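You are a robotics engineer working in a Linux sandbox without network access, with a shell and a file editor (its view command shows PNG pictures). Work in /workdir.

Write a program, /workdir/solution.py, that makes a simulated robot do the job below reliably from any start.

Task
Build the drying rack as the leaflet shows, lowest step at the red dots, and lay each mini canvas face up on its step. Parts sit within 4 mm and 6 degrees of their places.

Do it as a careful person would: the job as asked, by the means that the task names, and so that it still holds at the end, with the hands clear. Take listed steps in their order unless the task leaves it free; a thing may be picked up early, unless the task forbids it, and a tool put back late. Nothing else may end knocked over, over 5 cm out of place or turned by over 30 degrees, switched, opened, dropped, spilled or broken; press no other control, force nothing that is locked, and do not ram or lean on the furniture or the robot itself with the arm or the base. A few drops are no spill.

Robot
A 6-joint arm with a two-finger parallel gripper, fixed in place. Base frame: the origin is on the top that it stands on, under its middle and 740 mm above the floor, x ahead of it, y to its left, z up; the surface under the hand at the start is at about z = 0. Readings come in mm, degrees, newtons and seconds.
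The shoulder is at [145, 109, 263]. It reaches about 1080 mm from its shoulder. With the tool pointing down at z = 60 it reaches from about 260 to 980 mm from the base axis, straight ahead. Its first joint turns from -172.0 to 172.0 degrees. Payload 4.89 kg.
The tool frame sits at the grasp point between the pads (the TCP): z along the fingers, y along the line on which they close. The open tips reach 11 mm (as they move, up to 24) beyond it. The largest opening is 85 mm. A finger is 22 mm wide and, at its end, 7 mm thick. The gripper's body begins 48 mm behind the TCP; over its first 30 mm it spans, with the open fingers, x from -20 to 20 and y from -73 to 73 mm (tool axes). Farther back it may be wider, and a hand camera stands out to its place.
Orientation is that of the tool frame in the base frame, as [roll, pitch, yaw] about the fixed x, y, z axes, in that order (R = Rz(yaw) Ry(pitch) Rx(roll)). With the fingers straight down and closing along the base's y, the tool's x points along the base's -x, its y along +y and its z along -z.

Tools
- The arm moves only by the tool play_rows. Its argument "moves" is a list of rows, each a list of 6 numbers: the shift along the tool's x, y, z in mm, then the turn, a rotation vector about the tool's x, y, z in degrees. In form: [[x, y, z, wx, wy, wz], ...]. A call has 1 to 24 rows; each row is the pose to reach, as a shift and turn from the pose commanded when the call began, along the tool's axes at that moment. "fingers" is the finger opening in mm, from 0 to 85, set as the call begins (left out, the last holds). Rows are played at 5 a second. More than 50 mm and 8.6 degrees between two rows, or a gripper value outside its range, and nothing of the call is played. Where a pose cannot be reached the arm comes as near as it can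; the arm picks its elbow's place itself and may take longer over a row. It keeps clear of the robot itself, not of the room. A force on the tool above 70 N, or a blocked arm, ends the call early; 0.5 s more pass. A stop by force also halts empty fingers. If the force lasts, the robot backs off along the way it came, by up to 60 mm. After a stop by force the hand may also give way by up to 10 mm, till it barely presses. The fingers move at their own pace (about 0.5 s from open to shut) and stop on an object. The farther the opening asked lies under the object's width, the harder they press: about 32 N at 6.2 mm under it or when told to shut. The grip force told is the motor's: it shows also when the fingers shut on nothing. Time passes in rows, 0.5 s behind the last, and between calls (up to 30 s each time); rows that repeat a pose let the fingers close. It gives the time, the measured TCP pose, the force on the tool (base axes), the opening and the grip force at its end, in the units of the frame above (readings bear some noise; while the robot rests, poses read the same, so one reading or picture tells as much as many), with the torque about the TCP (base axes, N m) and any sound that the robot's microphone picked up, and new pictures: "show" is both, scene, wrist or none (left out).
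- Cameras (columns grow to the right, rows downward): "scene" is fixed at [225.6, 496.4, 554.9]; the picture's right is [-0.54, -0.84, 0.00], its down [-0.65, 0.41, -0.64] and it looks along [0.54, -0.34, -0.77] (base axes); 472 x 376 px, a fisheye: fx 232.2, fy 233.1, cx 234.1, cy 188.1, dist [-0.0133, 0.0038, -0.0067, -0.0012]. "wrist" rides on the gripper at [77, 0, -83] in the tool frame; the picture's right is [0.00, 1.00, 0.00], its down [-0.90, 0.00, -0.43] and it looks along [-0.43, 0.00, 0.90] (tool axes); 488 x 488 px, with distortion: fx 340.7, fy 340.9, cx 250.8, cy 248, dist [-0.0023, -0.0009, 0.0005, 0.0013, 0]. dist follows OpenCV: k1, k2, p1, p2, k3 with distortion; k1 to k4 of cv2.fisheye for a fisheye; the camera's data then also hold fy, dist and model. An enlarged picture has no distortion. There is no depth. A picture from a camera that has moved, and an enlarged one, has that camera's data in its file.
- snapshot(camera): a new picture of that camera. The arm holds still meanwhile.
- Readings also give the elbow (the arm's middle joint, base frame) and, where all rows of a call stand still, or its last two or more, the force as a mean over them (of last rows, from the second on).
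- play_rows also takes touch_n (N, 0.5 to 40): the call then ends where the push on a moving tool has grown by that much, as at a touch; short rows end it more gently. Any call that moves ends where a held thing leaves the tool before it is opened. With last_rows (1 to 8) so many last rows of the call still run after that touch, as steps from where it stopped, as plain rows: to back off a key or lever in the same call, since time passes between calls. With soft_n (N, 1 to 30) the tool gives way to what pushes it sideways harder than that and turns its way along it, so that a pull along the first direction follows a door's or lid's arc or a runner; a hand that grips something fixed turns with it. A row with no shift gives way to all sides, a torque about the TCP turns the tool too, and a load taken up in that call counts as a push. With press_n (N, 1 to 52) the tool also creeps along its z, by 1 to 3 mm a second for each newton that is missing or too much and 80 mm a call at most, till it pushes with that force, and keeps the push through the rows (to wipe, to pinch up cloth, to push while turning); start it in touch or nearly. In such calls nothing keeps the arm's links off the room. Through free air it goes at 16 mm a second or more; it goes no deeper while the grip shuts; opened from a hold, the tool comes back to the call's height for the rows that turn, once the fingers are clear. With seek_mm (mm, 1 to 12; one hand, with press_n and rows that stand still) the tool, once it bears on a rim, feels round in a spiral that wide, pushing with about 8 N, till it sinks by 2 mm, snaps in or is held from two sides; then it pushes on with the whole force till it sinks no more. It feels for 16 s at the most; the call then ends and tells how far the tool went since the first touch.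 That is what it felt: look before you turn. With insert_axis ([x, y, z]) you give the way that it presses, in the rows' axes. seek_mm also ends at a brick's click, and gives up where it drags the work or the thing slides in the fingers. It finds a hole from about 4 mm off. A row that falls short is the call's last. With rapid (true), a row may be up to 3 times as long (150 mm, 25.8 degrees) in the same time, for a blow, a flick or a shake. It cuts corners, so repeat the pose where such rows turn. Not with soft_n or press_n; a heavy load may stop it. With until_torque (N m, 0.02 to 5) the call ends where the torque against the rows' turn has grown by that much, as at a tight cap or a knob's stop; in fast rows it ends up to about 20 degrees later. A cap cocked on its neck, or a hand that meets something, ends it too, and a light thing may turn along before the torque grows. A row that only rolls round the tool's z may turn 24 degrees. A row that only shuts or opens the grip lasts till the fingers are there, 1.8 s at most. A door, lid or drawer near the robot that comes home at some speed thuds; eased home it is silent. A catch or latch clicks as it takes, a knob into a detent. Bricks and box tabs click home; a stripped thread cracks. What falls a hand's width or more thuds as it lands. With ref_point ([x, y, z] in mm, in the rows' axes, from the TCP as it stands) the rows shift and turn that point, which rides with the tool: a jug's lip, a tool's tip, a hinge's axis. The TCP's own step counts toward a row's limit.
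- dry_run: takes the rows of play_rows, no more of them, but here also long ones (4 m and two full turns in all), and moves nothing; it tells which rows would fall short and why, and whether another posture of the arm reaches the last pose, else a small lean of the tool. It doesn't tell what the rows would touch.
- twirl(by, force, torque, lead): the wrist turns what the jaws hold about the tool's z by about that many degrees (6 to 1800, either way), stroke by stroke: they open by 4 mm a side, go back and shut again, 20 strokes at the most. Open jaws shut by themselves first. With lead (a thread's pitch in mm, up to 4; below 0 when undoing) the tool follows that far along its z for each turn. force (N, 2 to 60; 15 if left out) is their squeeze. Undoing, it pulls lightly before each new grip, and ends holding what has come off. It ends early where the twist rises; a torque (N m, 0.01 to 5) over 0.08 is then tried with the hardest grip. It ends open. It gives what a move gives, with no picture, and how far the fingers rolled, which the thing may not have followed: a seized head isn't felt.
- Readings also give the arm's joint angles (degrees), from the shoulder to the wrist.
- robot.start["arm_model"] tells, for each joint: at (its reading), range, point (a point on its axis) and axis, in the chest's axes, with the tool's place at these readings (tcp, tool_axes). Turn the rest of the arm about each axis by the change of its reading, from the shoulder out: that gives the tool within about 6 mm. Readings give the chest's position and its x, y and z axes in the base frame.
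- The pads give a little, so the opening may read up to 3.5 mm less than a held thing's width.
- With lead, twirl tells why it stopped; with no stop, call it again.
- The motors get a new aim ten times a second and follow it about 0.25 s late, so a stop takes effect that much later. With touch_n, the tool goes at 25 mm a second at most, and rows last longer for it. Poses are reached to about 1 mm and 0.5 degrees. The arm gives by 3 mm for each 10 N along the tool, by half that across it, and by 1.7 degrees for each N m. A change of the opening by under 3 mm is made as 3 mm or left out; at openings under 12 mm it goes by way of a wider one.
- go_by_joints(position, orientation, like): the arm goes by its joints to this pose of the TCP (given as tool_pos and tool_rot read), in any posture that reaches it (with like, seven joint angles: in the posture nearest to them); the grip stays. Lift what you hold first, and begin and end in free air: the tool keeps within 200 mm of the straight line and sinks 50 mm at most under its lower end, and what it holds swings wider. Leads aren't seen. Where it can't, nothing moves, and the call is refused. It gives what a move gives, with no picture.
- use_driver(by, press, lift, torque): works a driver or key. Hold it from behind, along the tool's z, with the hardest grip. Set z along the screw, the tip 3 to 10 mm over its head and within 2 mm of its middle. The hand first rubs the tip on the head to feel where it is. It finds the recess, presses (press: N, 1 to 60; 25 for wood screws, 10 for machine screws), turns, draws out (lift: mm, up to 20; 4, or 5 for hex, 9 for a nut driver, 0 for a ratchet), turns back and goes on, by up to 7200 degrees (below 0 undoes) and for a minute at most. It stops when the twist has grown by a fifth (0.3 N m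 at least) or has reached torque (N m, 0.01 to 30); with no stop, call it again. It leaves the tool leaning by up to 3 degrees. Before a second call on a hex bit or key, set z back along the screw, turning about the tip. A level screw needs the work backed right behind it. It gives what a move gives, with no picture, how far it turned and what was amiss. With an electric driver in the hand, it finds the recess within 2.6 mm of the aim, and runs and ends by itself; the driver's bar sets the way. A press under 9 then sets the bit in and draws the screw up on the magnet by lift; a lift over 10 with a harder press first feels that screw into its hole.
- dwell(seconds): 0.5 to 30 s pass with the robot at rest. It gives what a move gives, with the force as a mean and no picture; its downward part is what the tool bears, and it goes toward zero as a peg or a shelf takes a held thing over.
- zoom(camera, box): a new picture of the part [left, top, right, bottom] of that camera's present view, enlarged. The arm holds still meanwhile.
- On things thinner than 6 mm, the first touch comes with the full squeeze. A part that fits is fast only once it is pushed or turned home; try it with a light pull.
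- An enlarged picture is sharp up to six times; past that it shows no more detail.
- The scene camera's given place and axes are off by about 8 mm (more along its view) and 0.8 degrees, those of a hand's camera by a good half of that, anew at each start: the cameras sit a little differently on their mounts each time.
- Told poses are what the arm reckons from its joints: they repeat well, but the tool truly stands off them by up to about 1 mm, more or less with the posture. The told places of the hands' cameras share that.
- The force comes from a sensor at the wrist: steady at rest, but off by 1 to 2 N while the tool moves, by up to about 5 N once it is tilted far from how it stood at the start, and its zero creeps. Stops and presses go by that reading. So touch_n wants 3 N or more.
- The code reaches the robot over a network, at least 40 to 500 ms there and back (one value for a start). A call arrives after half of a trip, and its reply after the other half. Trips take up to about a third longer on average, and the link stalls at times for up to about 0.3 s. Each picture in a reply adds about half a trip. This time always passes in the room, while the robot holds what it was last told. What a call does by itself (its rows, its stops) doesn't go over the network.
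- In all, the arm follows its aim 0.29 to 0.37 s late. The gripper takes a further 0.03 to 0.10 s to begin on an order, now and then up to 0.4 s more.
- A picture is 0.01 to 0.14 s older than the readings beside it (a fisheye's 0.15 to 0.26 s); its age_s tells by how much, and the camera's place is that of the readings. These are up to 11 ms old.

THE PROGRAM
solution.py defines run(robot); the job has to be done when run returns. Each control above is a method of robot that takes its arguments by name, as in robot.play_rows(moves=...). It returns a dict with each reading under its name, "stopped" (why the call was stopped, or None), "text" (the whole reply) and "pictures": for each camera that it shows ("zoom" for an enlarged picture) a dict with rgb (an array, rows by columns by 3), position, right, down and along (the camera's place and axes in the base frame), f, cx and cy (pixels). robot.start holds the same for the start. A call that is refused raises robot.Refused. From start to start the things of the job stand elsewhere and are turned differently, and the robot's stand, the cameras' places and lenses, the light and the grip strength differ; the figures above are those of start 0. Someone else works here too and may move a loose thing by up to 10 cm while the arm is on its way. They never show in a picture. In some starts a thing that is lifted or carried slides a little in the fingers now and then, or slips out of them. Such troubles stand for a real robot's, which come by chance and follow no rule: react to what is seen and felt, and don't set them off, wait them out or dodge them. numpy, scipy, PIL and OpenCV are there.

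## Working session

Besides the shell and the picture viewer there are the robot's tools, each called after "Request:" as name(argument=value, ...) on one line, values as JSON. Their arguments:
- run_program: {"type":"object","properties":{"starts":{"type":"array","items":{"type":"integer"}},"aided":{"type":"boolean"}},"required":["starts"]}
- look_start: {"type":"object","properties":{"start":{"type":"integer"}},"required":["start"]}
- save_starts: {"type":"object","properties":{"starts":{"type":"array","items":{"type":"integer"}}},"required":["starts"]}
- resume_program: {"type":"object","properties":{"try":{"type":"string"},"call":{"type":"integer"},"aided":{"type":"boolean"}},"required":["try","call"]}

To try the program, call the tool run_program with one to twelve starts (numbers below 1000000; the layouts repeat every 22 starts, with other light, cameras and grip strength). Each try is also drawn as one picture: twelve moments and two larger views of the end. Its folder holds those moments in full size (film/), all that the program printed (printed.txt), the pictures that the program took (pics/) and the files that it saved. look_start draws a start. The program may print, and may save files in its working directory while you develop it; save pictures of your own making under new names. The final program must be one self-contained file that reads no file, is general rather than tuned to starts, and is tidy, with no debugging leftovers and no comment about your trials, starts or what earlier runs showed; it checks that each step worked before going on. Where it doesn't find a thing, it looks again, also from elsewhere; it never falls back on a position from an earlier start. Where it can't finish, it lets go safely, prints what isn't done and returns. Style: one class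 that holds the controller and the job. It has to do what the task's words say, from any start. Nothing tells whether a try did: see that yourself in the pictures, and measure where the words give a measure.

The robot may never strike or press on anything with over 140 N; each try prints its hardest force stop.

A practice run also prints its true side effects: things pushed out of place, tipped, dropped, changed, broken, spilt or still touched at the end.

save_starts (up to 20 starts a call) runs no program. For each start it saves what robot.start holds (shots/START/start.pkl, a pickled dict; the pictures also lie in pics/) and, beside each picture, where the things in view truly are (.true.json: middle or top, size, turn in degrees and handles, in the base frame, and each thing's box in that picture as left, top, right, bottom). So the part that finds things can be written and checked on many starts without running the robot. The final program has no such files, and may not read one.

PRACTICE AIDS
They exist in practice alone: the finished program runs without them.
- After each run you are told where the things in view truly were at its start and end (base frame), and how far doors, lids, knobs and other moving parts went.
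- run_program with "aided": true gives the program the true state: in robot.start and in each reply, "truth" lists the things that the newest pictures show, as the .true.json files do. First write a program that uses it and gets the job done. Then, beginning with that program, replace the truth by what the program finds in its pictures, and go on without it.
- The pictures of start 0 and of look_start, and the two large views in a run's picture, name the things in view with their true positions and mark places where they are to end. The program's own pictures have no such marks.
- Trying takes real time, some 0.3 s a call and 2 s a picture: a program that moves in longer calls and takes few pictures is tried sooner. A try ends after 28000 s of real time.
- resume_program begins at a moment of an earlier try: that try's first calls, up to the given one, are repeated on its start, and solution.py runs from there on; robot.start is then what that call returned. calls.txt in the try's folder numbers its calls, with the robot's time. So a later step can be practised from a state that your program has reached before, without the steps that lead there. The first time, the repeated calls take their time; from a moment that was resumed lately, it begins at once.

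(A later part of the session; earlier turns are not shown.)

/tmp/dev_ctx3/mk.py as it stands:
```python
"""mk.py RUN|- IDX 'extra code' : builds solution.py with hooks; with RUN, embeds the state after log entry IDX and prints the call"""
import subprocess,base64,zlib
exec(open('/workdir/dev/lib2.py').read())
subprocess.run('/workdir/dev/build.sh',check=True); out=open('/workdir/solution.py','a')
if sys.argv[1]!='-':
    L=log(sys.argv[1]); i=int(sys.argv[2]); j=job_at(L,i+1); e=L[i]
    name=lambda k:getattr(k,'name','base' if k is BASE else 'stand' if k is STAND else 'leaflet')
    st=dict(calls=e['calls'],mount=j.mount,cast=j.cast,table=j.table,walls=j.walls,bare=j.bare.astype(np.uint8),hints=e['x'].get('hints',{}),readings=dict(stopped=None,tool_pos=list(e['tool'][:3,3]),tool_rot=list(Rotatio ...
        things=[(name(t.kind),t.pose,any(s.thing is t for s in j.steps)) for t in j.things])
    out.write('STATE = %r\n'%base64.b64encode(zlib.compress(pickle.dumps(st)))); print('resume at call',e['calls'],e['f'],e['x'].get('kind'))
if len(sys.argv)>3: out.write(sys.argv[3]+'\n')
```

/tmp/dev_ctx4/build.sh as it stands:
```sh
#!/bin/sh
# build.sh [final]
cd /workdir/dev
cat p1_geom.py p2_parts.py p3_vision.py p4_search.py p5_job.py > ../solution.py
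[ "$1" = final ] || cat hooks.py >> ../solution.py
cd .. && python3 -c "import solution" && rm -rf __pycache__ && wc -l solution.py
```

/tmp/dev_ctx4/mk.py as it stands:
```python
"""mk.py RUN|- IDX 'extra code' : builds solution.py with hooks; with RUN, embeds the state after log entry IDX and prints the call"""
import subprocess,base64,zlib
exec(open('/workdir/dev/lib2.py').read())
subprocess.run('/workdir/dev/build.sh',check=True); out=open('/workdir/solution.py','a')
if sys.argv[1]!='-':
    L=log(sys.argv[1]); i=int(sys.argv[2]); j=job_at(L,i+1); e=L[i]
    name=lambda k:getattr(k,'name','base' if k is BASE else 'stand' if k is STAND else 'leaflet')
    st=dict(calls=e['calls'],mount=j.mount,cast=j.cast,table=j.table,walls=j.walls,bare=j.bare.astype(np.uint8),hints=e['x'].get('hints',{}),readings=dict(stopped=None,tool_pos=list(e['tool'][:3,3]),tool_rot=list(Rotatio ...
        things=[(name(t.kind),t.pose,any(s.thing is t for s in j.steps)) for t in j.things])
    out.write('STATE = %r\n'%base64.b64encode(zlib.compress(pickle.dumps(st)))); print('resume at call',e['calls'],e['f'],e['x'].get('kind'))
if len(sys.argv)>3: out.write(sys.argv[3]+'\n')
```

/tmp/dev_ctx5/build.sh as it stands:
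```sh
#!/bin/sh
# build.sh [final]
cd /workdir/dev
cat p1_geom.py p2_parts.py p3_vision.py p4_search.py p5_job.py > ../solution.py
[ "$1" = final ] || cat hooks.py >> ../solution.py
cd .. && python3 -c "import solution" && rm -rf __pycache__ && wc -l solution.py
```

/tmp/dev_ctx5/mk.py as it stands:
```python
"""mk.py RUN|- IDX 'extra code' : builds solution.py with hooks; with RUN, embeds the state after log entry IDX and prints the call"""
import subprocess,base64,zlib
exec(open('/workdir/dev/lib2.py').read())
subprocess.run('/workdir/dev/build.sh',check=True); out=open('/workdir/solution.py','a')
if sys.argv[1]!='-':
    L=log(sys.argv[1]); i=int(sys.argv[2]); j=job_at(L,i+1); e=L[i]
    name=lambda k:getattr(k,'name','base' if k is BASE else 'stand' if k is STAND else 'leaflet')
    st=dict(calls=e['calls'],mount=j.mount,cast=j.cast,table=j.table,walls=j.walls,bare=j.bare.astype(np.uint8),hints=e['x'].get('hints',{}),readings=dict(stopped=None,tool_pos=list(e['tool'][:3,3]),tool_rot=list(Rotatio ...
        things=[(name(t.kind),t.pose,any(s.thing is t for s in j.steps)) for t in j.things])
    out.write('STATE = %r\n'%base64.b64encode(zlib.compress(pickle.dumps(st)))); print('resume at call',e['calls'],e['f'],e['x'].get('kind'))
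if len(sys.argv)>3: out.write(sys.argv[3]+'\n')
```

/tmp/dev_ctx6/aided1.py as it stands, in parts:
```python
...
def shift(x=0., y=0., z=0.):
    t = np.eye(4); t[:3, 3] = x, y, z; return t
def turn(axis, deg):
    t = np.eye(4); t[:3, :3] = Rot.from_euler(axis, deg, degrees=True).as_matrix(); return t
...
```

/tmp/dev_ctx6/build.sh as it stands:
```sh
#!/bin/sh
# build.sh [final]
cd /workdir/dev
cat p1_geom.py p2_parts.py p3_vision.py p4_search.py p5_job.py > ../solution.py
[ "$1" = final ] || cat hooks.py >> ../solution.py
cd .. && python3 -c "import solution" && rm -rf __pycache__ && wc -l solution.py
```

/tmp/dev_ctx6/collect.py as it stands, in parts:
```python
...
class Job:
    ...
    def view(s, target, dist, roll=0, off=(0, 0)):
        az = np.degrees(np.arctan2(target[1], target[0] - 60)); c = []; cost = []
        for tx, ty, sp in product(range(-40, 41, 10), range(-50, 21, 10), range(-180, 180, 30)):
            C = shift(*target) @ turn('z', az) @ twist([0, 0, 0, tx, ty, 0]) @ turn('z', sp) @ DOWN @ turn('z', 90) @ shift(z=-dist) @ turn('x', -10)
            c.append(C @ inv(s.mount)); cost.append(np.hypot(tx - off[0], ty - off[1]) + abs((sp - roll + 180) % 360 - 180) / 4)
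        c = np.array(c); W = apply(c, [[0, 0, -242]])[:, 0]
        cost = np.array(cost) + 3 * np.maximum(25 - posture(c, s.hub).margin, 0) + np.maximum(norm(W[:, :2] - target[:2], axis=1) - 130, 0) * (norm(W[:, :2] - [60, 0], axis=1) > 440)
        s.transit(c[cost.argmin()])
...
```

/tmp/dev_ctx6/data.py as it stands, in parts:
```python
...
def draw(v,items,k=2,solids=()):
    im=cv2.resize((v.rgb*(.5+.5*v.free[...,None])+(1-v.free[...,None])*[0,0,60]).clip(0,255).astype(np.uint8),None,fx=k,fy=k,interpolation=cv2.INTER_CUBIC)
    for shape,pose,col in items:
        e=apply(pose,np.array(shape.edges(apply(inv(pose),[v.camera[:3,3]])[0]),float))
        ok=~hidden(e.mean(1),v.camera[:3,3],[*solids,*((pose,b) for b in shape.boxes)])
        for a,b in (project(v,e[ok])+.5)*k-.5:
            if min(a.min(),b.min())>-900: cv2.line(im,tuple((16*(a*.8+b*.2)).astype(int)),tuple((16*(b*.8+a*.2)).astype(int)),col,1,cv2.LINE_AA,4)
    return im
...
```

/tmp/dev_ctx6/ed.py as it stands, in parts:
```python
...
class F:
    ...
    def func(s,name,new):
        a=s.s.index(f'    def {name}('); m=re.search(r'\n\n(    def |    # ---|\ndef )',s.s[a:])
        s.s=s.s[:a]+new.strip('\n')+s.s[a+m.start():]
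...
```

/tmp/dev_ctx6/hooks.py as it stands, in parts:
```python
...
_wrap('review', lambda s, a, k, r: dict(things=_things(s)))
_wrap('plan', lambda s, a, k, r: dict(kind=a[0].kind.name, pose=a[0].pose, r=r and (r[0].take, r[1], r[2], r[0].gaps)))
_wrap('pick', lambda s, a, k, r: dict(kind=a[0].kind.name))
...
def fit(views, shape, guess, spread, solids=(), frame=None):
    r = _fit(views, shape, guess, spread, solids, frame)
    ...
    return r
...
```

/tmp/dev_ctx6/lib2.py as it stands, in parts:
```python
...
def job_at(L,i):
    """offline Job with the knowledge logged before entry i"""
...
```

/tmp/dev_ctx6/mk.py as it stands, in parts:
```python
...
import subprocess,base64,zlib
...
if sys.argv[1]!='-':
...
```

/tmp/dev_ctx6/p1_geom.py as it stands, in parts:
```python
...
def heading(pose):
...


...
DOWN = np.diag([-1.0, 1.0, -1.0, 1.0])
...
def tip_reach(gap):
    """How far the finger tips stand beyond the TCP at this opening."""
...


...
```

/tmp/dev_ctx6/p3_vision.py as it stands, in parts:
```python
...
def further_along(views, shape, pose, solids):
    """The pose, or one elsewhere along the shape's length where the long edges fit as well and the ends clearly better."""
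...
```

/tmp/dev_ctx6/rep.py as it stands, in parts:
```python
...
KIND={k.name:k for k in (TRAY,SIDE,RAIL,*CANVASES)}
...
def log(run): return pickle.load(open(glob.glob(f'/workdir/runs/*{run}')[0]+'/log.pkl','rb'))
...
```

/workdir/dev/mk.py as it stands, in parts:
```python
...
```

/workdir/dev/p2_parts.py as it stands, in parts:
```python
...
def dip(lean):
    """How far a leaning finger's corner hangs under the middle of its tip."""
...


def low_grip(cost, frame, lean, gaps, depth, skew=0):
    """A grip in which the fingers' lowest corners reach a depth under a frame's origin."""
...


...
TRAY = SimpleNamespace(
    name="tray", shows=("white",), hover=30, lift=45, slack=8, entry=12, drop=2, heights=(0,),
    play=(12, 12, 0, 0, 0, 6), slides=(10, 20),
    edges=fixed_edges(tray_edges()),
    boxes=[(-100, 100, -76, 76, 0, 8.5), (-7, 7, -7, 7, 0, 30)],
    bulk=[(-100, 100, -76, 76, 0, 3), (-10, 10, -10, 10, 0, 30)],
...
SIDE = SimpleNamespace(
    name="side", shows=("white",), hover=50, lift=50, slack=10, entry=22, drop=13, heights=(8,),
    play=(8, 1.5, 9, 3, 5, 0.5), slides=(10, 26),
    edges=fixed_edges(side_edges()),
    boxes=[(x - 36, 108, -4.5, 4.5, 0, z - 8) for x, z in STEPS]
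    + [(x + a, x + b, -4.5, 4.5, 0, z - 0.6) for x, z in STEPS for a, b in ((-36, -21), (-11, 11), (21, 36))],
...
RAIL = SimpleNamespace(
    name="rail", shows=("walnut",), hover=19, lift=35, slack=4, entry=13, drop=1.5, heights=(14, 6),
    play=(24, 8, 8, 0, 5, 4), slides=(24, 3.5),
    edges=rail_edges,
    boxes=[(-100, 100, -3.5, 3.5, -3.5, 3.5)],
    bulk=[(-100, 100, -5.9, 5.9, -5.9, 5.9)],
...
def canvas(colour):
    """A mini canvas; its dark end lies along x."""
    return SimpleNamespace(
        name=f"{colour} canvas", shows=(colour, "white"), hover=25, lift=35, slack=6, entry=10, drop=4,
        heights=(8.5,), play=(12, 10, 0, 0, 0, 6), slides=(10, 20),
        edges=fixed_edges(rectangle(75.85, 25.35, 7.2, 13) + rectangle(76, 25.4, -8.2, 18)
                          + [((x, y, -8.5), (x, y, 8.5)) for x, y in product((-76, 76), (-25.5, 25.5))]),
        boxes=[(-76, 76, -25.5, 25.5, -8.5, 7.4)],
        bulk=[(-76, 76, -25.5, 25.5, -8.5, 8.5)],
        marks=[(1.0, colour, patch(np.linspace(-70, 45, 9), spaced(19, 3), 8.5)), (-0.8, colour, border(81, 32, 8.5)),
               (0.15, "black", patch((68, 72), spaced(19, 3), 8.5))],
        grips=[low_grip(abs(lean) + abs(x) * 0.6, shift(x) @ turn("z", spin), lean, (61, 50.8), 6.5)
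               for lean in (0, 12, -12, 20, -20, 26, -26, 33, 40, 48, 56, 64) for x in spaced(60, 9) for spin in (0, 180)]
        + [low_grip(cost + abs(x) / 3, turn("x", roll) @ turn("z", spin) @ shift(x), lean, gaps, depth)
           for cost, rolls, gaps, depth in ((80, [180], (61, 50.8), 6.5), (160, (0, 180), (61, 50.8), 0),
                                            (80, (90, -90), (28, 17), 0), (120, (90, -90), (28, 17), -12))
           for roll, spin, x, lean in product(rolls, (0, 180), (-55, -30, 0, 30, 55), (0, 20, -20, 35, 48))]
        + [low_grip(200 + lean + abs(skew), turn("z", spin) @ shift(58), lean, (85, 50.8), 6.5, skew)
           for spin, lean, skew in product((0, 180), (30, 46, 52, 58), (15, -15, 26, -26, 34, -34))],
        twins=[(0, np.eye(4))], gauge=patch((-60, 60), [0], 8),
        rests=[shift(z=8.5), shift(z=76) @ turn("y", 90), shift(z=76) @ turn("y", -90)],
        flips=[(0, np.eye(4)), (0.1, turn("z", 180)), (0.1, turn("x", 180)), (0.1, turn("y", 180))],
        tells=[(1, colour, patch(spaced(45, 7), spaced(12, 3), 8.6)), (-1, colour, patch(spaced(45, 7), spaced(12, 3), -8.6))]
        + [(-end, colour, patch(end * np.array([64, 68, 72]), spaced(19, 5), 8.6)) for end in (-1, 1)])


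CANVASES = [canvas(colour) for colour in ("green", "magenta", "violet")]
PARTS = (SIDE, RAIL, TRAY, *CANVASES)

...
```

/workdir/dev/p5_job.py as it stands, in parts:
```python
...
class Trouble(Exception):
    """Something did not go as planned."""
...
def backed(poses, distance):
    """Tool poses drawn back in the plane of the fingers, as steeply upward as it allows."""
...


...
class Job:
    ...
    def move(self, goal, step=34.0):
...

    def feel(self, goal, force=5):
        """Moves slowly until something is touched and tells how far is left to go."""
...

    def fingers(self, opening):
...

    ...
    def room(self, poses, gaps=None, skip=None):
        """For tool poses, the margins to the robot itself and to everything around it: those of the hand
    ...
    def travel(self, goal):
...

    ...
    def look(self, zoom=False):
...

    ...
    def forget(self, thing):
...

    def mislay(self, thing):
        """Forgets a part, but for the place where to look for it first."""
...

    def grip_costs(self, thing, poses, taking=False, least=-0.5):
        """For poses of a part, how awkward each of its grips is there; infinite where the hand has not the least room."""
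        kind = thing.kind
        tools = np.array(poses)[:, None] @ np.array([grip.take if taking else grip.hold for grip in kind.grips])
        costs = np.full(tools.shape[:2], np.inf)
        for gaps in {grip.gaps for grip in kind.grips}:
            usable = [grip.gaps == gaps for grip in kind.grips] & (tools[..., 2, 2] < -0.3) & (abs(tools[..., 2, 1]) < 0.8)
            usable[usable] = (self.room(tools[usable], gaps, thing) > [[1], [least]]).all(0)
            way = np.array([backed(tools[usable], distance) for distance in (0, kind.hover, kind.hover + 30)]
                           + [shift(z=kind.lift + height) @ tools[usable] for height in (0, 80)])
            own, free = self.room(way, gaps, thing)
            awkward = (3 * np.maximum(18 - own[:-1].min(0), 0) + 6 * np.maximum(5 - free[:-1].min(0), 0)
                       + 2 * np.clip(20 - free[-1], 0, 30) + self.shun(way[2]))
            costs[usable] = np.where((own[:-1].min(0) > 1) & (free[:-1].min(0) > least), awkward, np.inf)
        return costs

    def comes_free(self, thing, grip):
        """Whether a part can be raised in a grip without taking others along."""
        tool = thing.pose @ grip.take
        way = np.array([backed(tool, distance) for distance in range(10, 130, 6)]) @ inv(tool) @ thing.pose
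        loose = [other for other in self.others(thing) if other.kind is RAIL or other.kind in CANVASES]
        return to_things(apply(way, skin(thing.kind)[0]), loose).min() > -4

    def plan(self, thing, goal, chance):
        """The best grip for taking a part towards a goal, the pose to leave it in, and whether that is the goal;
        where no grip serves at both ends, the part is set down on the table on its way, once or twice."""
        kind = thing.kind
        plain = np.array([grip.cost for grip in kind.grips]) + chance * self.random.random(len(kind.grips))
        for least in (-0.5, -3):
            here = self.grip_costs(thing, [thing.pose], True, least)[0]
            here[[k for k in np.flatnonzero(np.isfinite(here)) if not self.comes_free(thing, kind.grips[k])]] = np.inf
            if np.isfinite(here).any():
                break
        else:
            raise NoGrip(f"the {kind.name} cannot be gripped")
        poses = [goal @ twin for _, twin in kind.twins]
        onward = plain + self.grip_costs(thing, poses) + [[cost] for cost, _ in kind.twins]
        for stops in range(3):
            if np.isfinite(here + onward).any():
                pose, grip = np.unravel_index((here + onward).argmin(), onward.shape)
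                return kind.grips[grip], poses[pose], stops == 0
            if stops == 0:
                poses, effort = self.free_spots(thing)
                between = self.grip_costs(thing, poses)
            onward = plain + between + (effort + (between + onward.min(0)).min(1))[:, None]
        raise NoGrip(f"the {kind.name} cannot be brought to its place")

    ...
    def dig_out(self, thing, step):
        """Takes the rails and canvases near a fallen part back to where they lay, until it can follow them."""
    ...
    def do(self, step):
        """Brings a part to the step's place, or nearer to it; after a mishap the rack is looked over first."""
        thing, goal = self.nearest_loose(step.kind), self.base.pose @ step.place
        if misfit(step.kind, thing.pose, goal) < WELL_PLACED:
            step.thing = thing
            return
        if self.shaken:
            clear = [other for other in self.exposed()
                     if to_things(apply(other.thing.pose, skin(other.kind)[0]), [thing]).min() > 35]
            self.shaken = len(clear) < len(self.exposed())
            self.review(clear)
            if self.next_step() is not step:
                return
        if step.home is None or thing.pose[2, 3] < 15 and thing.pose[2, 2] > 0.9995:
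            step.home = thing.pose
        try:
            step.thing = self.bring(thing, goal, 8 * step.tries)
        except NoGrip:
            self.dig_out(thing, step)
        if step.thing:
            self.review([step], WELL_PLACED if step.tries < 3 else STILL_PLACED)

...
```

```bash
cd /workdir && cat > /tmp/t1.py <<'E'
exec(open('/workdir/dev/lib2.py').read())
L=log('043_start171'); j=job_at(L,1038)
th=[t for t in j.things if getattr(t.kind,'name','')=='violet canvas'][0]
print(np.round(th.pose[:3,3]),heading(th.pose))
for pose in (th.pose, shift(-180,-345,8.5)@turn('z',202), shift(-257,-283,8.5)@turn('z',164), shift(9,-290,8.5)@turn('z',205)):
  th.pose=pose; print('--',pose[:2,3])
  for x in (30,40,50,58):
    best=[]
    for spin,lean,skew in product((0,180),range(30,76,4),range(-46,47,4)):
        g=low_grip(0,turn('z',spin)@shift(x),lean,(85,50.8),6.5,skew); t=pose@g.take
        way=np.array([backed(t,d) for d in (0,25,55)])
        own,free=j.room(way,g.gaps,th)
        if own.min()>1 and free.min()>-0.5: best.append((abs(skew),lean,round(own.min()),round(free.min(),1)))
    print(x,sorted(best)[:9])
E
python3 /tmp/t1.py
```

```text
[-166. -351.    8.] -162.98197731994534
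-- [-165.7 -350.8]
30 [(34, 54, 4, np.float64(2.4)), (34, 58, 3, np.float64(2.4)), (34, 74, 2, np.float64(2.2)), (38, 54, 4, np.float64(2.4)), (38, 58, 13, np.float64(2.4)), (38, 62, 20, np.float64(2.4)), (38, 66, 20, np.float64(2.3)), (38, 70, 19, np.float64(2.3)), (38, 74, 11, np.float64(2.2))]
40 [(34, 50, 2, np.float64(2.4)), (34, 54, 10, np.float64(2.4)), (34, 58, 5, np.float64(2.4)), (34, 62, 2, np.float64(2.4)), (34, 70, 1, np.float64(2.3)), (34, 74, 4, np.float64(2.2)), (38, 50, 2, np.float64(2.4)), (38, 54, 11, np.float64(2.4)), (38, 58, 20, np.float64(2.4))]
50 [(30, 50, 5, np.float64(2.4)), (34, 50, 8, np.float64(2.4)), (34, 54, 12, np.float64(2.4)), (34, 58, 7, np.float64(2.4)), (34, 62, 4, np.float64(2.4)), (34, 66, 3, np.float64(2.3)), (34, 70, 4, np.float64(2.3)), (34, 74, 7, np.float64(2.2)), (38, 50, 5, np.float64(2.4))]
58 [(30, 50, 6, np.float64(2.4)), (34, 50, 10, np.float64(2.4)), (34, 54, 14, np.float64(2.4)), (34, 58, 9, np.float64(2.4)), (34, 62, 6, np.float64(2.4)), (34, 66, 5, np.float64(2.3)), (34, 70, 6, np.float64(2.3)), (34, 74, 10, np.float64(2.2)), (38, 50, 7, np.float64(2.4))]
-- [-180. -345.]
30 [(42, 74, 2, np.float64(2.2)), (46, 62, 5, np.float64(2.4)), (46, 66, 12, np.float64(2.3)), (46, 70, 17, np.float64(2.3)), (46, 74, 11, np.float64(2.2))]
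40 [(42, 58, 4, np.float64(2.4)), (42, 74, 3, np.float64(2.2)), (46, 58, 4, np.float64(2.4)), (46, 62, 12, np.float64(2.4)), (46, 66, 18, np.float64(2.3)), (46, 70, 20, np.float64(2.3)), (46, 74, 12, np.float64(2.2))]
50 [(42, 54, 2, np.float64(2.4)), (42, 58, 5, np.float64(2.4)), (42, 62, 2, np.float64(2.4)), (42, 70, 1, np.float64(2.3)), (42, 74, 5, np.float64(2.2)), (46, 54, 2, np.float64(2.4)), (46, 58, 11, np.float64(2.4)), (46, 62, 18, np.float64(2.4)), (46, 66, 23, np.float64(2.3))]
58 [(42, 54, 8, np.float64(2.4)), (42, 58, 6, np.float64(2.4)), (42, 62, 3, np.float64(2.4)), (42, 66, 2, np.float64(2.3)), (42, 70, 3, np.float64(2.3)), (42, 74, 7, np.float64(2.2)), (46, 54, 7, np.float64(2.4)), (46, 58, 16, np.float64(2.4)), (46, 62, 23, np.float64(2.4))]
-- [-257. -283.]
30 []
40 []
50 []
58 []
-- [   9. -290.]
30 [(42, 38, 2, np.float64(-0.1)), (42, 42, 4, np.float64(1.0)), (42, 46, 5, np.float64(1.7)), (46, 30, 3, np.float64(0.8)), (46, 34, 5, np.float64(2.0)), (46, 38, 6, np.float64(2.4)), (46, 42, 8, np.float64(2.4)), (46, 46, 9, np.float64(2.4)), (46, 50, 10, np.float64(2.4))]
40 [(46, 42, 3, np.float64(-0.4)), (46, 46, 5, np.float64(0.4))]
50 []
58 []
```

```bash
cd /workdir
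python3 - <<'E'
import sys; sys.path.insert(0,'/workdir/dev'); from ed import F
with F('p2_parts') as f:
    f.top('grip','''
def grip(cost, frame, lean, gaps, overlap):
    """A grip with the pads at a frame's origin and the tips by the overlap beyond;
    the gaps are those of the open and of the shut fingers."""
    return SimpleNamespace(cost=cost, gaps=gaps, hold=frame @ turn("y", lean) @ DOWN @ shift(z=overlap - tip_reach(gaps[1])))
''')
    f.top('low_grip','''
def low_grip(cost, frame, lean, gaps, depth):
    """A grip in which the fingers' lowest corners reach a depth under a frame's origin."""
    return grip(cost, frame @ shift(z=dip(lean) - depth * (1 - np.cos(np.radians(lean)))), lean, gaps, depth)


def canvas_nudges():
    """Strokes in which one of the open fingers, set askew by a corner of a canvas, pushes it round into line
    with the hand: where they begin, where they end, and where the finger is clear of it again."""
    nudges = []
    for roll, spin, side, lean, (skew, bite) in product((0, 180), (0, 180), (-1, 1), range(34, 67, 4),
                                                        ((20, 11), (30, 11), (36, 11), (40, 6), (43, 2))):
        corner = turn("x", roll) @ turn("z", spin) @ shift(76, 25.5 * side) @ turn("z", -skew * side)
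        nudges.append([low_grip(skew + 3 * (11 - bite), corner @ shift(-bite, -(39.5 + stroke) * side), lean, (85, 85), 6.5)
                       for stroke in (0, 2 * skew + 3, 2 * skew - 12)])
    return nudges
''')
    f.rep('''           for roll, spin, x, lean in product(rolls, (0, 180), (-55, -30, 0, 30, 55), (0, 20, -20, 35, 48))]
        + [low_grip(200 + lean + abs(skew), turn("z", spin) @ shift(58), lean, (85, 50.8), 6.5, skew)
           for spin, lean, skew in product((0, 180), (30, 46, 52, 58), (15, -15, 26, -26, 34, -34))],
''','''           for roll, spin, x, lean in product(rolls, (0, 180), (-55, -30, 0, 30, 55), (0, 20, -20, 35, 48))],
''')
    f.rep('''PARTS = (SIDE, RAIL, TRAY, *CANVASES)''','''NUDGES = canvas_nudges()
PARTS = (SIDE, RAIL, TRAY, *CANVASES)''')
with F('p5_job') as f:
    f.rep('''    def grip_costs(self, thing, poses, taking=False, least=-0.5):
        """For poses of a part, how awkward each of its grips is there; infinite where the hand has not the least room."""
        kind = thing.kind
        tools = np.array(poses)[:, None] @ np.array([grip.take if taking else grip.hold for grip in kind.grips])
        costs = np.full(tools.shape[:2], np.inf)
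        for gaps in {grip.gaps for grip in kind.grips}:
            usable = [grip.gaps == gaps for grip in kind.grips] & (''','''    def grip_costs(self, thing, poses, grips, least=-0.5):
        """For poses of a part, how awkward each grip is there; infinite where the hand has not the least room."""
        kind = thing.kind
        tools = np.array(poses)[:, None] @ np.array([grip.hold for grip in grips])
        costs = np.full(tools.shape[:2], np.inf)
        for gaps in {grip.gaps for grip in grips}:
            usable = [grip.gaps == gaps for grip in grips] & (''')
    f.rep('tool = thing.pose @ grip.take\n','tool = thing.pose @ grip.hold\n')
    f.rep('self.grip_costs(thing, [thing.pose], True, least)[0]','self.grip_costs(thing, [thing.pose], kind.grips, least)[0]')
    f.rep('plain + self.grip_costs(thing, poses) +','plain + self.grip_costs(thing, poses, kind.grips) +')
    f.rep('between = self.grip_costs(thing, poses)','between = self.grip_costs(thing, poses, kind.grips)')
    f.func('pick','''
    def reach(self, thing, grip):
        """Brings the open fingers round a part, once a look from just above shows that it is still there."""
        kind = thing.kind
        self.fingers(grip.gaps[0])
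        self.travel(backed(thing.pose @ grip.hold, kind.hover + 30))
        self.move(backed(thing.pose @ grip.hold, kind.hover), 8)
        views, solids = [self.look()], self.solids(thing)
        pose, quality = fit(views, kind, thing.pose, (2.7, 2.7, 0, 0, 0, 1.5), solids, shift(*thing.pose[:3, 3]))
        if quality < 0.35 or further_along(views, kind, pose, solids) is not pose:
            return False
        thing.pose = pose
        self.move(backed(pose @ grip.hold, kind.hover), 8)
        return self.feel(pose @ grip.hold) < 1.5

    def leave(self, thing):
        """Draws the hand back from a part that has to be looked for anew."""
        self.move(backed(self.aim, thing.kind.hover + 30), 10)
        self.mislay(thing)

    def pick(self, thing, grip):
        """Takes a part and lifts it."""
        kind, (opening, width) = thing.kind, grip.gaps
        if self.reach(thing, grip):
            self.fingers(width - 7)
            if abs(self.gap + 1.5 - width) < 3:
                self.forget(thing)
                self.held = SimpleNamespace(kind=kind, grip=inv(grip.hold), gaps=grip.gaps,
                                            origin=thing.pose, taken=thing.pose @ grip.hold)
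                self.move(backed(self.aim, kind.lift), 6)
                return
            self.fingers(opening)
        self.leave(thing)
        raise Trouble(f"the {kind.name} is not where it was")

    def nudge(self, thing):
        """Turns a canvas that cannot be gripped towards where the hand has room; tells whether there was a way to."""
        starts, ends, _ = zip(*NUDGES)
        costs = sum(self.grip_costs(thing, [thing.pose], grips)[0] for grips in (starts, ends))
        if np.isinf(costs).all():
            return False
        start, end, clear = NUDGES[np.argmin(costs + [grip.cost for grip in starts])]
        if self.reach(thing, start):
            self.feel(thing.pose @ end.hold)
            self.move(self.aim @ inv(end.hold) @ clear.hold, 5)
        self.leave(thing)
        return True
''')
    f.rep('''        except NoGrip:
            self.dig_out(thing, step)''','''        except NoGrip:
            if step.kind not in CANVASES or not self.nudge(thing):
                self.dig_out(thing, step)''')
E
grep -n "\.take\b" dev/*.py | cut -c1-140; sed -i 's/r\[0\]\.take/r[0].hold/' dev/hooks.py
cat > /tmp/t1.py <<'E'
exec(open('/workdir/dev/lib2.py').read())
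import time
L=log('043_start171'); j=job_at(L,1038)
th=[t for t in j.things if getattr(t.kind,'name','')=='violet canvas'][0]
for pose in (th.pose, shift(-180,-345,8.5)@turn('z',202), shift(-257,-283,8.5)@turn('z',164), shift(9,-290,8.5)@turn('z',205)@turn('x',180),shift(-181,-332,8.5)@turn('z',178),shift(-167,-367,8.5)@turn('z',163),shift(-167,-367,8.5)@turn('z',170)):
  th.pose=pose; print('--',pose[:2,3]); t=time.time()
  print(' grips',np.isfinite(j.grip_costs(th,[pose],th.kind.grips)).sum())
  s,e,_=zip(*NUDGES); c=sum(j.grip_costs(th,[pose],g)[0] for g in (s,e))+[g.cost for g in s]
  for k in np.argsort(c)[:3]:
    if np.isfinite(c[k]): T=pose@s[k].hold; print('  ',round(c[k]),s[k].cost,'lean',round(np.degrees(np.arccos(-T[2,2]))),np.round(T[:3,3]),np.round((pose@e[k].hold)[:3,3]),'self',j.room(np.array([T]),(85,85))[:,0].round(1))
  print(time.time()-t)
E
dev/build.sh; python3 /tmp/t1.py
```

```text
dev/hooks.py:35:_wrap('plan', lambda s, a, k, r: dict(kind=a[0].kind.name, pose=a[0].pose, r=r and (r[0].take, r[1], r[2], r[0].gaps)))
dev/p4_search.py:115:            scores[:, k] += weight * values.take(starts[:, None] + offsets, mode="clip").mean(1)
1796 solution.py
-- [-165.7 -350.8]
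 grips 0
   87 55 lean 66 [-118. -340.   16.] [-151. -416.   16.] self [25.6  2.3]
   90 55 lean 62 [-118. -340.   17.] [-151. -416.   17.] self [24.   2.4]
   102 70 lean 66 [-116. -340.   16.] [-155. -420.   16.] self [30.6  2.3]
0.1413586139678955
-- [-180. -345.]
 grips 0
0.12068367004394531
-- [-257. -283.]
 grips 0
0.10987591743469238
-- [   9. -290.]
 grips 0
0.1064298152923584
-- [-181. -332.]
 grips 0
   52 20 lean 66 [-126. -343.   16.] [-142. -383.   16.] self [19.6  2.3]
   58 20 lean 62 [-126. -343.   17.] [-142. -383.   17.] self [18.6  2.4]
   112 20 lean 58 [-126. -343.   17.] [-142. -383.   17.] self [11.7  2.4]
0.1303396224975586
-- [-167. -367.]
 grips 13
   52 20 lean 66 [-117. -392.   16.] [-142. -426.   16.] self [31.2  2.3]
   56 20 lean 62 [-117. -392.   17.] [-143. -426.   17.] self [26.5  2.4]
   72 20 lean 58 [-117. -392.   17.] [-143. -426.   17.] self [21.   2.4]
0.13945388793945312
-- [-167. -367.]
 grips 8
   51 20 lean 58 [-114. -385.   17.] [-136. -423.   17.] self [26.9  2.4]
   52 20 lean 62 [-114. -385.   17.] [-136. -423.   17.] self [32.9  2.4]
   52 20 lean 66 [-114. -386.   16.] [-135. -423.   16.] self [38.2  2.3]
0.14127850532531738
```

```bash
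cd /workdir && python3 - <<'E'
import sys; sys.path.insert(0,'/workdir/dev'); from ed import F
with F('p2_parts') as f:
    f.rep('''    for roll, spin, side, lean, (skew, bite) in product((0, 180), (0, 180), (-1, 1), range(34, 67, 4),
                                                        ((20, 11), (30, 11), (36, 11), (40, 6), (43, 2))):
''','''    for roll, spin, side, lean, skew in product((0, 180), (0, 180), (-1, 1), range(34, 71, 4), range(20, 45, 2)):
        bite = min(1.3 * (44.5 - skew), 11)
''')
    f.rep("low_grip(skew + 3 * (11 - bite), corner","low_grip(skew - 8 * bite, corner")
E
dev/build.sh; python3 /tmp/t1.py; python3 dev/rep.py 043_start171 1028 1038 | cut -c1-120
```

```text
1796 solution.py
-- [-165.7 -350.8]
 grips 0
   7 -29.60000000000001 lean 70 [-119. -339.   16.] [-147. -413.   16.] self [16.6  2.3]
   15 -29.60000000000001 lean 66 [-119. -339.   16.] [-147. -413.   16.] self [14.   2.3]
   16 -29.60000000000001 lean 62 [-119. -339.   17.] [-148. -413.   17.] self [13.4  2.4]
0.3211202621459961
-- [-180. -345.]
 grips 0
   112 38.8 lean 70 [-131. -331.   16.] [-165. -415.   16.] self [5.7 2.3]
   131 38.8 lean 66 [-131. -331.   16.] [-165. -415.   16.] self [3.7 2.3]
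   160 38.8 lean 62 [-131. -331.   17.] [-165. -415.   17.] self [3.9 2.4]
0.26969289779663086
-- [-257. -283.]
 grips 0
0.2387866973876953
-- [   9. -290.]
 grips 0
0.262606143951416
-- [-181. -332.]
 grips 0
   -36 -68 lean 66 [-126. -343.   16.] [-142. -383.   16.] self [19.6  2.3]
   -35 -68 lean 70 [-126. -343.   16.] [-142. -383.   16.] self [19.   2.3]
   -34 -66 lean 66 [-127. -342.   16.] [-146. -385.   16.] self [23.5  2.3]
0.28913259506225586
-- [-167. -367.]
 grips 13
   -36 -68 lean 66 [-117. -392.   16.] [-142. -426.   16.] self [31.2  2.3]
   -35 -68 lean 70 [-117. -392.   16.] [-142. -426.   16.] self [35.2  2.3]
   -33 -66 lean 70 [-117. -391.   16.] [-147. -427.   16.] self [32.3  2.3]
0.31493496894836426
-- [-167. -367.]
 grips 8
   -37 -68 lean 58 [-114. -385.   17.] [-136. -423.   17.] self [26.9  2.4]
   -36 -68 lean 62 [-114. -385.   17.] [-136. -423.   17.] self [32.9  2.4]
   -36 -68 lean 66 [-114. -386.   16.] [-135. -423.   16.] self [38.2  2.3]
0.3298361301422119
1033  fit magenta canvas [124, 125] q0.62 moved [ 1.7  0.9 -0.   0.  -0.   0.1] [1.2 0.7 0.8 p-0.3 y0.2]
1034  fit magenta canvas [124, 125] q0.62 moved [ 1.8  0.9 -0.   0.  -0.   0. ] [1.3 0.7 0.8 p-0.3 y0.2]
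1035  fit magenta canvas [124, 125] q0.62 moved [-3.9 -0.  -0.   0.  -0.  -0. ] [1.3 0.7 0.8 p-0.3 y0.2]
1037 DO t1131 call 555 cpu9 
```

```bash
cd /workdir && python3 dev/mk.py 043_start171 1037
```

```text
1796 solution.py
resume at call 555 do magenta canvas
```

Request:
resume_program(try="043_start171", call=555, aided=true)

```text
start 171: the program ran to its end; ended at 2165 s after 401 calls; force stops 0; side effects: none; picture: runs/047_start171/film.png
truly, at the start (base frame, mm): drip tray middle [92.0, -297.0, 15.0], turned -137.0 degrees; stepped side middle [434.0, -50.0, 72.0], turned -133.0 degrees; stepped side middle [404.0, -83.0, 72.0], turned -133.0 degrees; wooden rail middle [400.0, 195.0, 14.0], turned -110.0 degrees; wooden rail middle [434.0, 183.0, 14.0], turned -110.0 degrees; wooden rail middle [468.0, 170.0, 14.0], turned -110.0 degrees; wooden rail middle [501.0, 158.0, 14.0], turned -110.0 degrees; wooden rail middle [535.0, 145.0, 14.0], turned -110.0 degrees; wooden rail middle [569.0, 133.0, 14.0], turned -110.0 degrees; green mini canvas middle [35.0, -494.0, 9.0], turned -99.0 degrees; magenta mini canvas middle [140.0, -601.0, 9.0], turned -126.0 degrees; violet mini canvas middle [-167.0, -351.0, 9.0], turned 17.0 degrees; rail cradle middle [484.0, 164.0, 7.0], turned -20.0 degrees; side stand middle [419.0, -67.0, 13.0], turned -133.0 degrees; oak base middle [267.0, -172.0, 18.0], turned -135.0 degrees
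truly, at the end (base frame, mm): drip tray middle [296.0, -199.0, 44.0], turned -135.0 degrees; stepped side middle [356.0, -137.0, 77.0], turned -135.0 degrees; stepped side middle [232.0, -261.0, 77.0], turned -135.0 degrees; wooden rail middle [283.0, -187.0, 107.0], turned 45.0 degrees; wooden rail middle [306.0, -210.0, 107.0], turned -135.0 degrees; wooden rail middle [334.0, -238.0, 137.0], turned 45.0 degrees; wooden rail middle [357.0, -260.0, 137.0], turned 45.0 degrees; green mini canvas middle [243.0, -149.0, 91.0], turned -135.0 degrees; magenta mini canvas middle [295.0, -198.0, 121.0], turned -135.0 degrees; violet mini canvas middle [-167.0, -351.0, 9.0], turned 17.0 degrees; oak base middle [294.0, -200.0, 18.0], turned -135.0 degrees
Not in place: violet canvas
```

```bash
cd /workdir && python3 dev/rep.py 047_start171 0 200 | grep -vE "search|hunt" | cut -c1-210 | head -30
```

```text
0 FIND_RACK t0 call 0 cpu0 
1 PLAN t1131 call 555 cpu0 NoGrip('the violet canvas cannot be gripped')
2  play {'fingers': 85} left [0. 0. 0.] gap 84.7 [-0.4, 1.1, -0.3]  
8  fit violet canvas [0] q0.52 moved [-1.4 -0.6  0.   0.  -0.   0.1] [-2.7 -0.4 -0.5 p0.0 y0.1]
9  fit violet canvas [0] q0.48 moved [ 0.1  0.  -0.   0.   0.  -0. ] [-8.6 -0.4 -0.5 p0.0 y0.1]
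11  play {'touch_n': 5} left [0.3 0.5 3.6] gap 84.7 [0.2, 1.3, 1.7] stopped in row 17: the force on the tool 
13 DO t1151 call 564 cpu1 
41  fit violet canvas [3, 4, 5, 6] q0.61 moved [ 9.   0.3 -5.7  0.   0.   0.6] [-1.3 0.3 -0.4 p0.0 y0.1]
42  fit violet canvas [3, 4, 5, 6] q0.61 moved [ 1.   0.3 -5.7  0.   0.   0.6] [-1.3 0.3 -0.4 p0.0 y0.1]
51  fit violet canvas [3, 4, 5, 6] q0.62 moved [ 4.4  1.6  0.   0.   0.  -0.9] [-1.3 0.3 -0.5 p0.0 y0.1]
52 RECOVER cpu12  [(array([-165.3, -350.8,    8.7]), 'tilt 1 yaw -163')] truth [([-167.0, -351.0, 9.0], 17.0, 0)]
53 PLAN t1200 call 586 cpu0 NoGrip('the violet canvas cannot be gripped')
54  play {'fingers': 85} left [0. 0. 0.] gap 84.7 [-0.4, 1.4, 0.1]  
60  fit violet canvas [7] q0.50 moved [ 0.1 -0.9  0.   0.  -0.  -0.1] [-1.6 -0.6 -0.3 p0.6 y-0.1]
61  fit violet canvas [7] q0.52 moved [ 4.6 -0.  -0.   0.   0.   0.1] [-0.9 -0.6 -0.3 p0.6 y-0.0]
63  play {'touch_n': 5} left [0.1 0.1 2.6] gap 84.7 [-0.2, 0.5, 1.2] stopped in row 18: the force on the tool 
65 DO t1226 call 594 cpu18 
93  fit violet canvas [10, 11, 12, 13] q0.55 moved [ 7.2  0.4 -4.7  0.  -0.   0.4] [-4.3 0.2 0.2 p-0.0 y0.1]
94  fit violet canvas [10, 11, 12, 13] q0.62 moved [ 2.2  0.3 -5.4  0.   0.   0.3] [-1.4 0.1 -0.5 p0.0 y0.1]
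103  fit violet canvas [10, 11, 12, 13] q0.62 moved [ 4.3  1.4  0.   0.   0.  -0.9] [-1.3 0.1 -0.5 p0.0 y0.1]
104 RECOVER cpu12  [(array([-165.4, -350.6,    8.5]), 'tilt 1 yaw -163')] truth [([-167.0, -351.0, 9.0], 17.0, 0)]
105 PLAN t1274 call 615 cpu0 NoGrip('the violet canvas cannot be gripped')
106  play {'fingers': 85} left [0. 0. 0.] gap 84.7 [-1.0, 1.5, 0.2]  
112  fit violet canvas [14] q0.50 moved [ 0.8 -0.2  0.   0.  -0.  -0. ] [-0.9 -0.1 -0.5 p0.6 y0.0]
113  fit violet canvas [14] q0.47 moved [-0.1 -0.1 -0.   0.  -0.   0. ] [-8.0 -0.1 -0.4 p0.6 y0.0]
115  play {'touch_n': 5} left [0.3 0.2 2.3] gap 84.7 [-0.7, 1.4, 2.2] stopped in row 18: the force on the tool 
117 DO t1301 call 623 cpu18 
145  fit violet canvas [17, 18, 19, 20] q0.62 moved [ 9.7  0.3 -5.4  0.   0.   0. ] [-1.4 0.3 -0.5 p0.0 y0.1]
146  fit violet canvas [17, 18, 19, 20] q0.62 moved [ 1.7  0.3 -5.5  0.   0.  -0. ] [-1.3 0.3 -0.6 p0.0 y0.1]
155  fit violet canvas [17, 18, 19, 20] q0.62 moved [ 4.4  1.6 -0.   0.   0.  -0.9] [-1.3 0.3 -0.5 p0.0 y0.1]
```

```bash
cd /workdir && cat > /tmp/s1.py <<'E'
def SCRIPT(j):
    for gap in (85, 61):
      j.fingers(gap)
      for lean in (54, 60, 65, 70):
        tool = shift(-90, -430, 8.5) @ turn('z', -20) @ low_grip(0, np.eye(4), lean, (gap, gap), 6.5).hold
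        if lean == 54: j.travel(shift(z=60) @ tool)
        j.move(shift(z=14) @ tool, 10); j.feel(shift(z=-8) @ tool)
        T = np.array(j.readings['torque']); print(gap, lean, round(j.tool[2, 3] - tool[2, 3], 1), j.readings['ft_force'], np.round(j.tool[:3, :3].T @ T, 2))
        j.move(shift(z=20) @ tool, 10)
E
python3 dev/mk.py 043_start171 1037 "$(cat /tmp/s1.py)"; python3 - <<'E'
exec(open('/workdir/dev/lib2.py').read())
L=log('047_start171'); v=view(L,7); f=L[60]
cv2.imwrite('/tmp/a.png',draw(v,[(KIND['violet canvas'],f['pose'])],2))
E
```

```text
1796 solution.py
resume at call 555 do magenta canvasTraceback (most recent call last):
  File "<stdin>", line 3, in <module>
  File "<string>", line 26, in draw
ValueError: not enough values to unpack (expected 3, got 2)
```

Request:
resume_program(try="043_start171", call=555)

```text
start 171: the program ran to its end; ended at 1199 s after 30 calls; force stops 0; side effects: none; picture: runs/048_start171/film.png
truly, at the start (base frame, mm): drip tray middle [92.0, -297.0, 15.0], turned -137.0 degrees; stepped side middle [434.0, -50.0, 72.0], turned -133.0 degrees; stepped side middle [404.0, -83.0, 72.0], turned -133.0 degrees; wooden rail middle [400.0, 195.0, 14.0], turned -110.0 degrees; wooden rail middle [434.0, 183.0, 14.0], turned -110.0 degrees; wooden rail middle [468.0, 170.0, 14.0], turned -110.0 degrees; wooden rail middle [501.0, 158.0, 14.0], turned -110.0 degrees; wooden rail middle [535.0, 145.0, 14.0], turned -110.0 degrees; wooden rail middle [569.0, 133.0, 14.0], turned -110.0 degrees; green mini canvas middle [35.0, -494.0, 9.0], turned -99.0 degrees; magenta mini canvas middle [140.0, -601.0, 9.0], turned -126.0 degrees; violet mini canvas middle [-167.0, -351.0, 9.0], turned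 17.0 degrees; rail cradle middle [484.0, 164.0, 7.0], turned -20.0 degrees; side stand middle [419.0, -67.0, 13.0], turned -133.0 degrees; oak base middle [267.0, -172.0, 18.0], turned -135.0 degrees
truly, at the end (base frame, mm): drip tray middle [296.0, -199.0, 44.0], turned -135.0 degrees; stepped side middle [356.0, -137.0, 77.0], turned -135.0 degrees; stepped side middle [232.0, -261.0, 77.0], turned -135.0 degrees; wooden rail middle [283.0, -187.0, 107.0], turned 45.0 degrees; wooden rail middle [232.0, -136.0, 77.0], turned -135.0 degrees; wooden rail middle [255.0, -159.0, 77.0], turned 45.0 degrees; wooden rail middle [306.0, -210.0, 107.0], turned -135.0 degrees; wooden rail middle [334.0, -238.0, 137.0], turned 45.0 degrees; wooden rail middle [357.0, -260.0, 137.0], turned 45.0 degrees; green mini canvas middle [243.0, -149.0, 91.0], turned -135.0 degrees; magenta mini canvas middle [295.0, -198.0, 121.0], turned -135.0 degrees; violet mini canvas middle [-167.0, -351.0, 9.0], turned 17.0 degrees; oak base middle [294.0, -200.0, 18.0], turned -135.0 degrees
85 54 -2.7 [0.4, 1.6, 1.7] [ 0.06 -0.08 -0.16]
85 60 -2.5 [0.4, 1.5, 2.0] [ 0.09 -0.12 -0.17]
85 65 -2.8 [0.6, 1.7, 1.8] [ 0.14 -0.09 -0.17]
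85 70 4.1 [0.1, 0.9, 1.2] [ 0.11 -0.17 -0.14]
61 54 -2.7 [-0.1, 1.1, 2.0] [ 0.05 -0.14 -0.15]
61 60 -2.9 [0.1, 1.5, 1.9] [ 0.1  -0.07 -0.17]
61 65 -2.7 [0.4, 1.4, 1.6] [ 0.1  -0.07 -0.18]
61 70 1.8 [-0.3, 1.3, 0.9] [ 0.14 -0.13 -0.14]
```

```bash
cd /workdir && python3 - <<'E'
import sys; sys.path.insert(0,'/workdir/dev'); from ed import F
with F('p2_parts') as f:
    f.rep("range(34, 71, 4), range(20, 45, 2)","range(32, 65, 4), range(20, 45, 2)")
with F('p5_job') as f:
    f.rep("def nudge(self, thing):","def nudge(self, thing, chance):")
    f.rep("NUDGES[np.argmin(costs + [grip.cost for grip in starts])]","NUDGES[np.argmin(costs + [grip.cost + chance * self.random.random() for grip in starts])]")
    f.rep("not self.nudge(thing):","not self.nudge(thing, 8 * step.tries):")
E
python3 dev/mk.py 043_start171 1037
```

```text
1796 solution.py
resume at call 555 do magenta canvas
```

Request:
resume_program(try="043_start171", call=555, aided=true)

```text
start 171: the program ran to its end; ended at 1351 s after 74 calls; force stops 0; side effects: none; picture: runs/049_start171/film.png
truly, at the start (base frame, mm): drip tray middle [92.0, -297.0, 15.0], turned -137.0 degrees; stepped side middle [434.0, -50.0, 72.0], turned -133.0 degrees; stepped side middle [404.0, -83.0, 72.0], turned -133.0 degrees; wooden rail middle [400.0, 195.0, 14.0], turned -110.0 degrees; wooden rail middle [434.0, 183.0, 14.0], turned -110.0 degrees; wooden rail middle [468.0, 170.0, 14.0], turned -110.0 degrees; wooden rail middle [501.0, 158.0, 14.0], turned -110.0 degrees; wooden rail middle [535.0, 145.0, 14.0], turned -110.0 degrees; wooden rail middle [569.0, 133.0, 14.0], turned -110.0 degrees; green mini canvas middle [35.0, -494.0, 9.0], turned -99.0 degrees; magenta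 mini canvas middle [140.0, -601.0, 9.0], turned -126.0 degrees; violet mini canvas middle [-167.0, -351.0, 9.0], turned 17.0 degrees; rail cradle middle [484.0, 164.0, 7.0], turned -20.0 degrees; side stand middle [419.0, -67.0, 13.0], turned -133.0 degrees; oak base middle [267.0, -172.0, 18.0], turned -135.0 degrees
truly, at the end (base frame, mm): drip tray middle [296.0, -199.0, 44.0], turned -135.0 degrees; stepped side middle [356.0, -137.0, 77.0], turned -135.0 degrees; stepped side middle [232.0, -261.0, 77.0], turned -135.0 degrees; wooden rail middle [283.0, -187.0, 107.0], turned 45.0 degrees; wooden rail middle [232.0, -136.0, 77.0], turned -135.0 degrees; wooden rail middle [255.0, -159.0, 77.0], turned 45.0 degrees; wooden rail middle [306.0, -210.0, 107.0], turned -135.0 degrees; wooden rail middle [334.0, -238.0, 137.0], turned 45.0 degrees; wooden rail middle [357.0, -261.0, 137.0], turned 45.0 degrees; green mini canvas middle [243.0, -149.0, 91.0], turned -135.0 degrees; magenta mini canvas middle [295.0, -198.0, 121.0], turned -135.0 degrees; violet mini canvas middle [344.0, -250.0, 151.0], turned -135.0 degrees; leaflet middle [395.0, -413.0, 133.0], turned -136.0 degrees; oak base middle [294.0, -200.0, 18.0], turned -135.0 degrees; side stand middle [419.0, -67.0, 13.0], turned -133.0 degrees
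The rack is built and the canvases lie on it.
```

```bash
cd /workdir && python3 dev/rep.py 049_start171 0 200 | grep -vE "search|hunt" | cut -c1-210 | head -40
```

```text
0 FIND_RACK t0 call 0 cpu0 
1 PLAN t1131 call 555 cpu0 NoGrip('the violet canvas cannot be gripped')
2  play {'fingers': 85} left [0. 0. 0.] gap 84.7 [-0.5, 1.3, -0.1]  
8  fit violet canvas [0] q0.57 moved [-0.4 -0.1 -0.  -0.   0.  -0.1] [-1.7 0.1 -0.5 p0.0 y-0.1]
9  fit violet canvas [0] q0.53 moved [ 2.7 -0.   0.  -0.  -0.  -0.2] [-6.0 0.1 -0.5 p0.0 y-0.3]
11  play {'touch_n': 5} left [-0.4  0.1 -0.2] gap 84.7 [0.0, 1.1, 0.5]  
12  play {'touch_n': 5} left [ 0.6  0.4 -0.3] gap 84.7 [0.4, 1.3, 0.3]  
15 DO t1166 call 568 cpu1 
43  fit violet canvas [3, 4, 5, 6] q0.66 moved [ 8.4  1.5 -3.4  0.   0.   0.7] [-0.2 -1.2 -1.2 p0.0 y0.5]
44  fit violet canvas [3, 4, 5, 6] q0.66 moved [ 0.5  1.5 -3.4  0.   0.   0.7] [-0.2 -1.3 -1.2 p0.0 y0.5]
53  fit violet canvas [3, 4, 5, 6] q0.63 moved [ 3.7  3.4 -0.   0.   0.  -0.5] [-0.6 -1.3 -0.5 p0.0 y0.5]
54 RECOVER cpu20  [(array([-187.5, -392.9,    7.8]), 'tilt 0 yaw 171')] truth [([-188.0, -394.0, 9.0], -10.0, 0)]
55 PLAN violet canvas True grip [  56.5    0.   -14.    84.5    0.  -158.9] to [ 345.7 -249.4  151.8    0.1   -0.3   45.2] cpu0
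56  play {'fingers': 61} left [ 0.2  0.3 -0.8] gap 60.9 [-0.3, 0.9, 0.3]  
62  fit violet canvas [7] q0.65 moved [ 0.9  0.6  0.   0.  -0.  -0.1] [0.5 -0.6 -1.2 p0.4 y0.5]
63  fit violet canvas [7] q0.55 moved [-0.3  0.   0.  -0.  -0.  -0. ] [-6.7 -0.7 -1.1 p0.4 y0.5]
65  play {'touch_n': 5} left [ 0.2 -0.5  0. ] gap 60.9 [-0.1, 0.4, 0.7]  
66  play {'fingers': 43.8} left [ 0.2 -0.4  0.1] gap 51.1 [0.5, 0.5, 1.5]  
70  fit violet canvas [8] q0.64 moved [ 1.  -0.7  0.  -0.   0.   0. ] [-0.2 -0.1 -0.8 p0.6 y0.6]
71  fit violet canvas [8] q0.65 moved [ 1.2 -0.7 -0.4 -0.  -0.3 -0. ] [-0.0 -0.1 -1.3 p0.3 y0.6]
78  fit violet canvas [9] q0.65 moved [ 0.1 -0.7 -0.3 -0.  -0.1  0. ] [0.7 -1.7 1.2 p-0.3 y0.2]
79  fit violet canvas [9] q0.69 moved [ 0.3 -0.6 -1.3  0.  -0.8 -0.1] [0.9 -1.6 0.2 p-1.0 y0.1]
81  play {'touch_n': 15} left [0.2 0.6 0.1] gap 51.1 [-0.9, 1.6, -2.5]  
82  play {'touch_n': 5} left [-0.6 -0.2  6.1] gap 51.1 [-0.6, 1.4, -0.5] stopped in row 10: the force on the tool 
83 SEAT t1329 call 614 cpu0  True [-0.6 -0.3  0.9]
84  play {'fingers': 61} left [0. 0. 0.] gap 60.9 [-0.6, 1.4, -1.8]  
97  fit violet canvas [10, 11] q0.70 moved [ 0.3  1.3 -0.   0.  -0.   0.1] [1.9 0.5 0.8 p-0.3 y0.2]
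98  fit violet canvas [10, 11] q0.70 moved [ 0.3  1.3 -0.   0.  -0.   0.1] [1.9 0.6 0.8 p-0.3 y0.2]
99  fit violet canvas [10, 11] q0.65 moved [-0.4  0.   0.   0.   0.   0. ] [-3.5 0.5 0.8 p-0.3 y0.3]
101 DO t1344 call 623 cpu46 
112  fit green canvas [12, 13] q0.62 moved [ 0.   0.3 -0.  -0.  -0.  -0.3] [1.5 0.7 0.8 p-0.3 y-0.1]
113  fit green canvas [12, 13] q0.62 moved [ 0.   0.3 -0.  -0.  -0.  -0.3] [1.5 0.7 0.8 p-0.3 y-0.1]
114  fit green canvas [12, 13] q0.53 moved [-0.3 -0.  -0.  -0.   0.  -0.1] [-12.8 0.7 0.8 p-0.3 y-0.2]
115  fit magenta canvas [12, 13] q0.58 moved [ 1.6  0.8 -0.   0.  -0.   0. ] [1.0 0.6 0.8 p-0.3 y0.2]
116  fit magenta canvas [12, 13] q0.59 moved [ 1.7  0.8 -0.   0.  -0.   0.1] [1.1 0.6 0.8 p-0.3 y0.3]
117  fit magenta canvas [12, 13] q0.58 moved [-3.8 -0.  -0.   0.   0.   0.1] [1.2 0.6 0.8 p-0.3 y0.3]
118  fit violet canvas [12, 13] q0.67 moved [ 0.1  1.2 -0.   0.   0.   0.2] [1.7 0.4 0.8 p-0.3 y0.4]
119  fit violet canvas [12, 13] q0.68 moved [ 0.1  1.2 -0.   0.   0.   0.2] [1.7 0.4 0.8 p-0.3 y0.4]
120  fit violet canvas [12, 13] q0.62 moved [ 0.4  0.  -0.   0.   0.  -0. ] [-3.9 0.4 0.8 p-0.3 y0.3]
```

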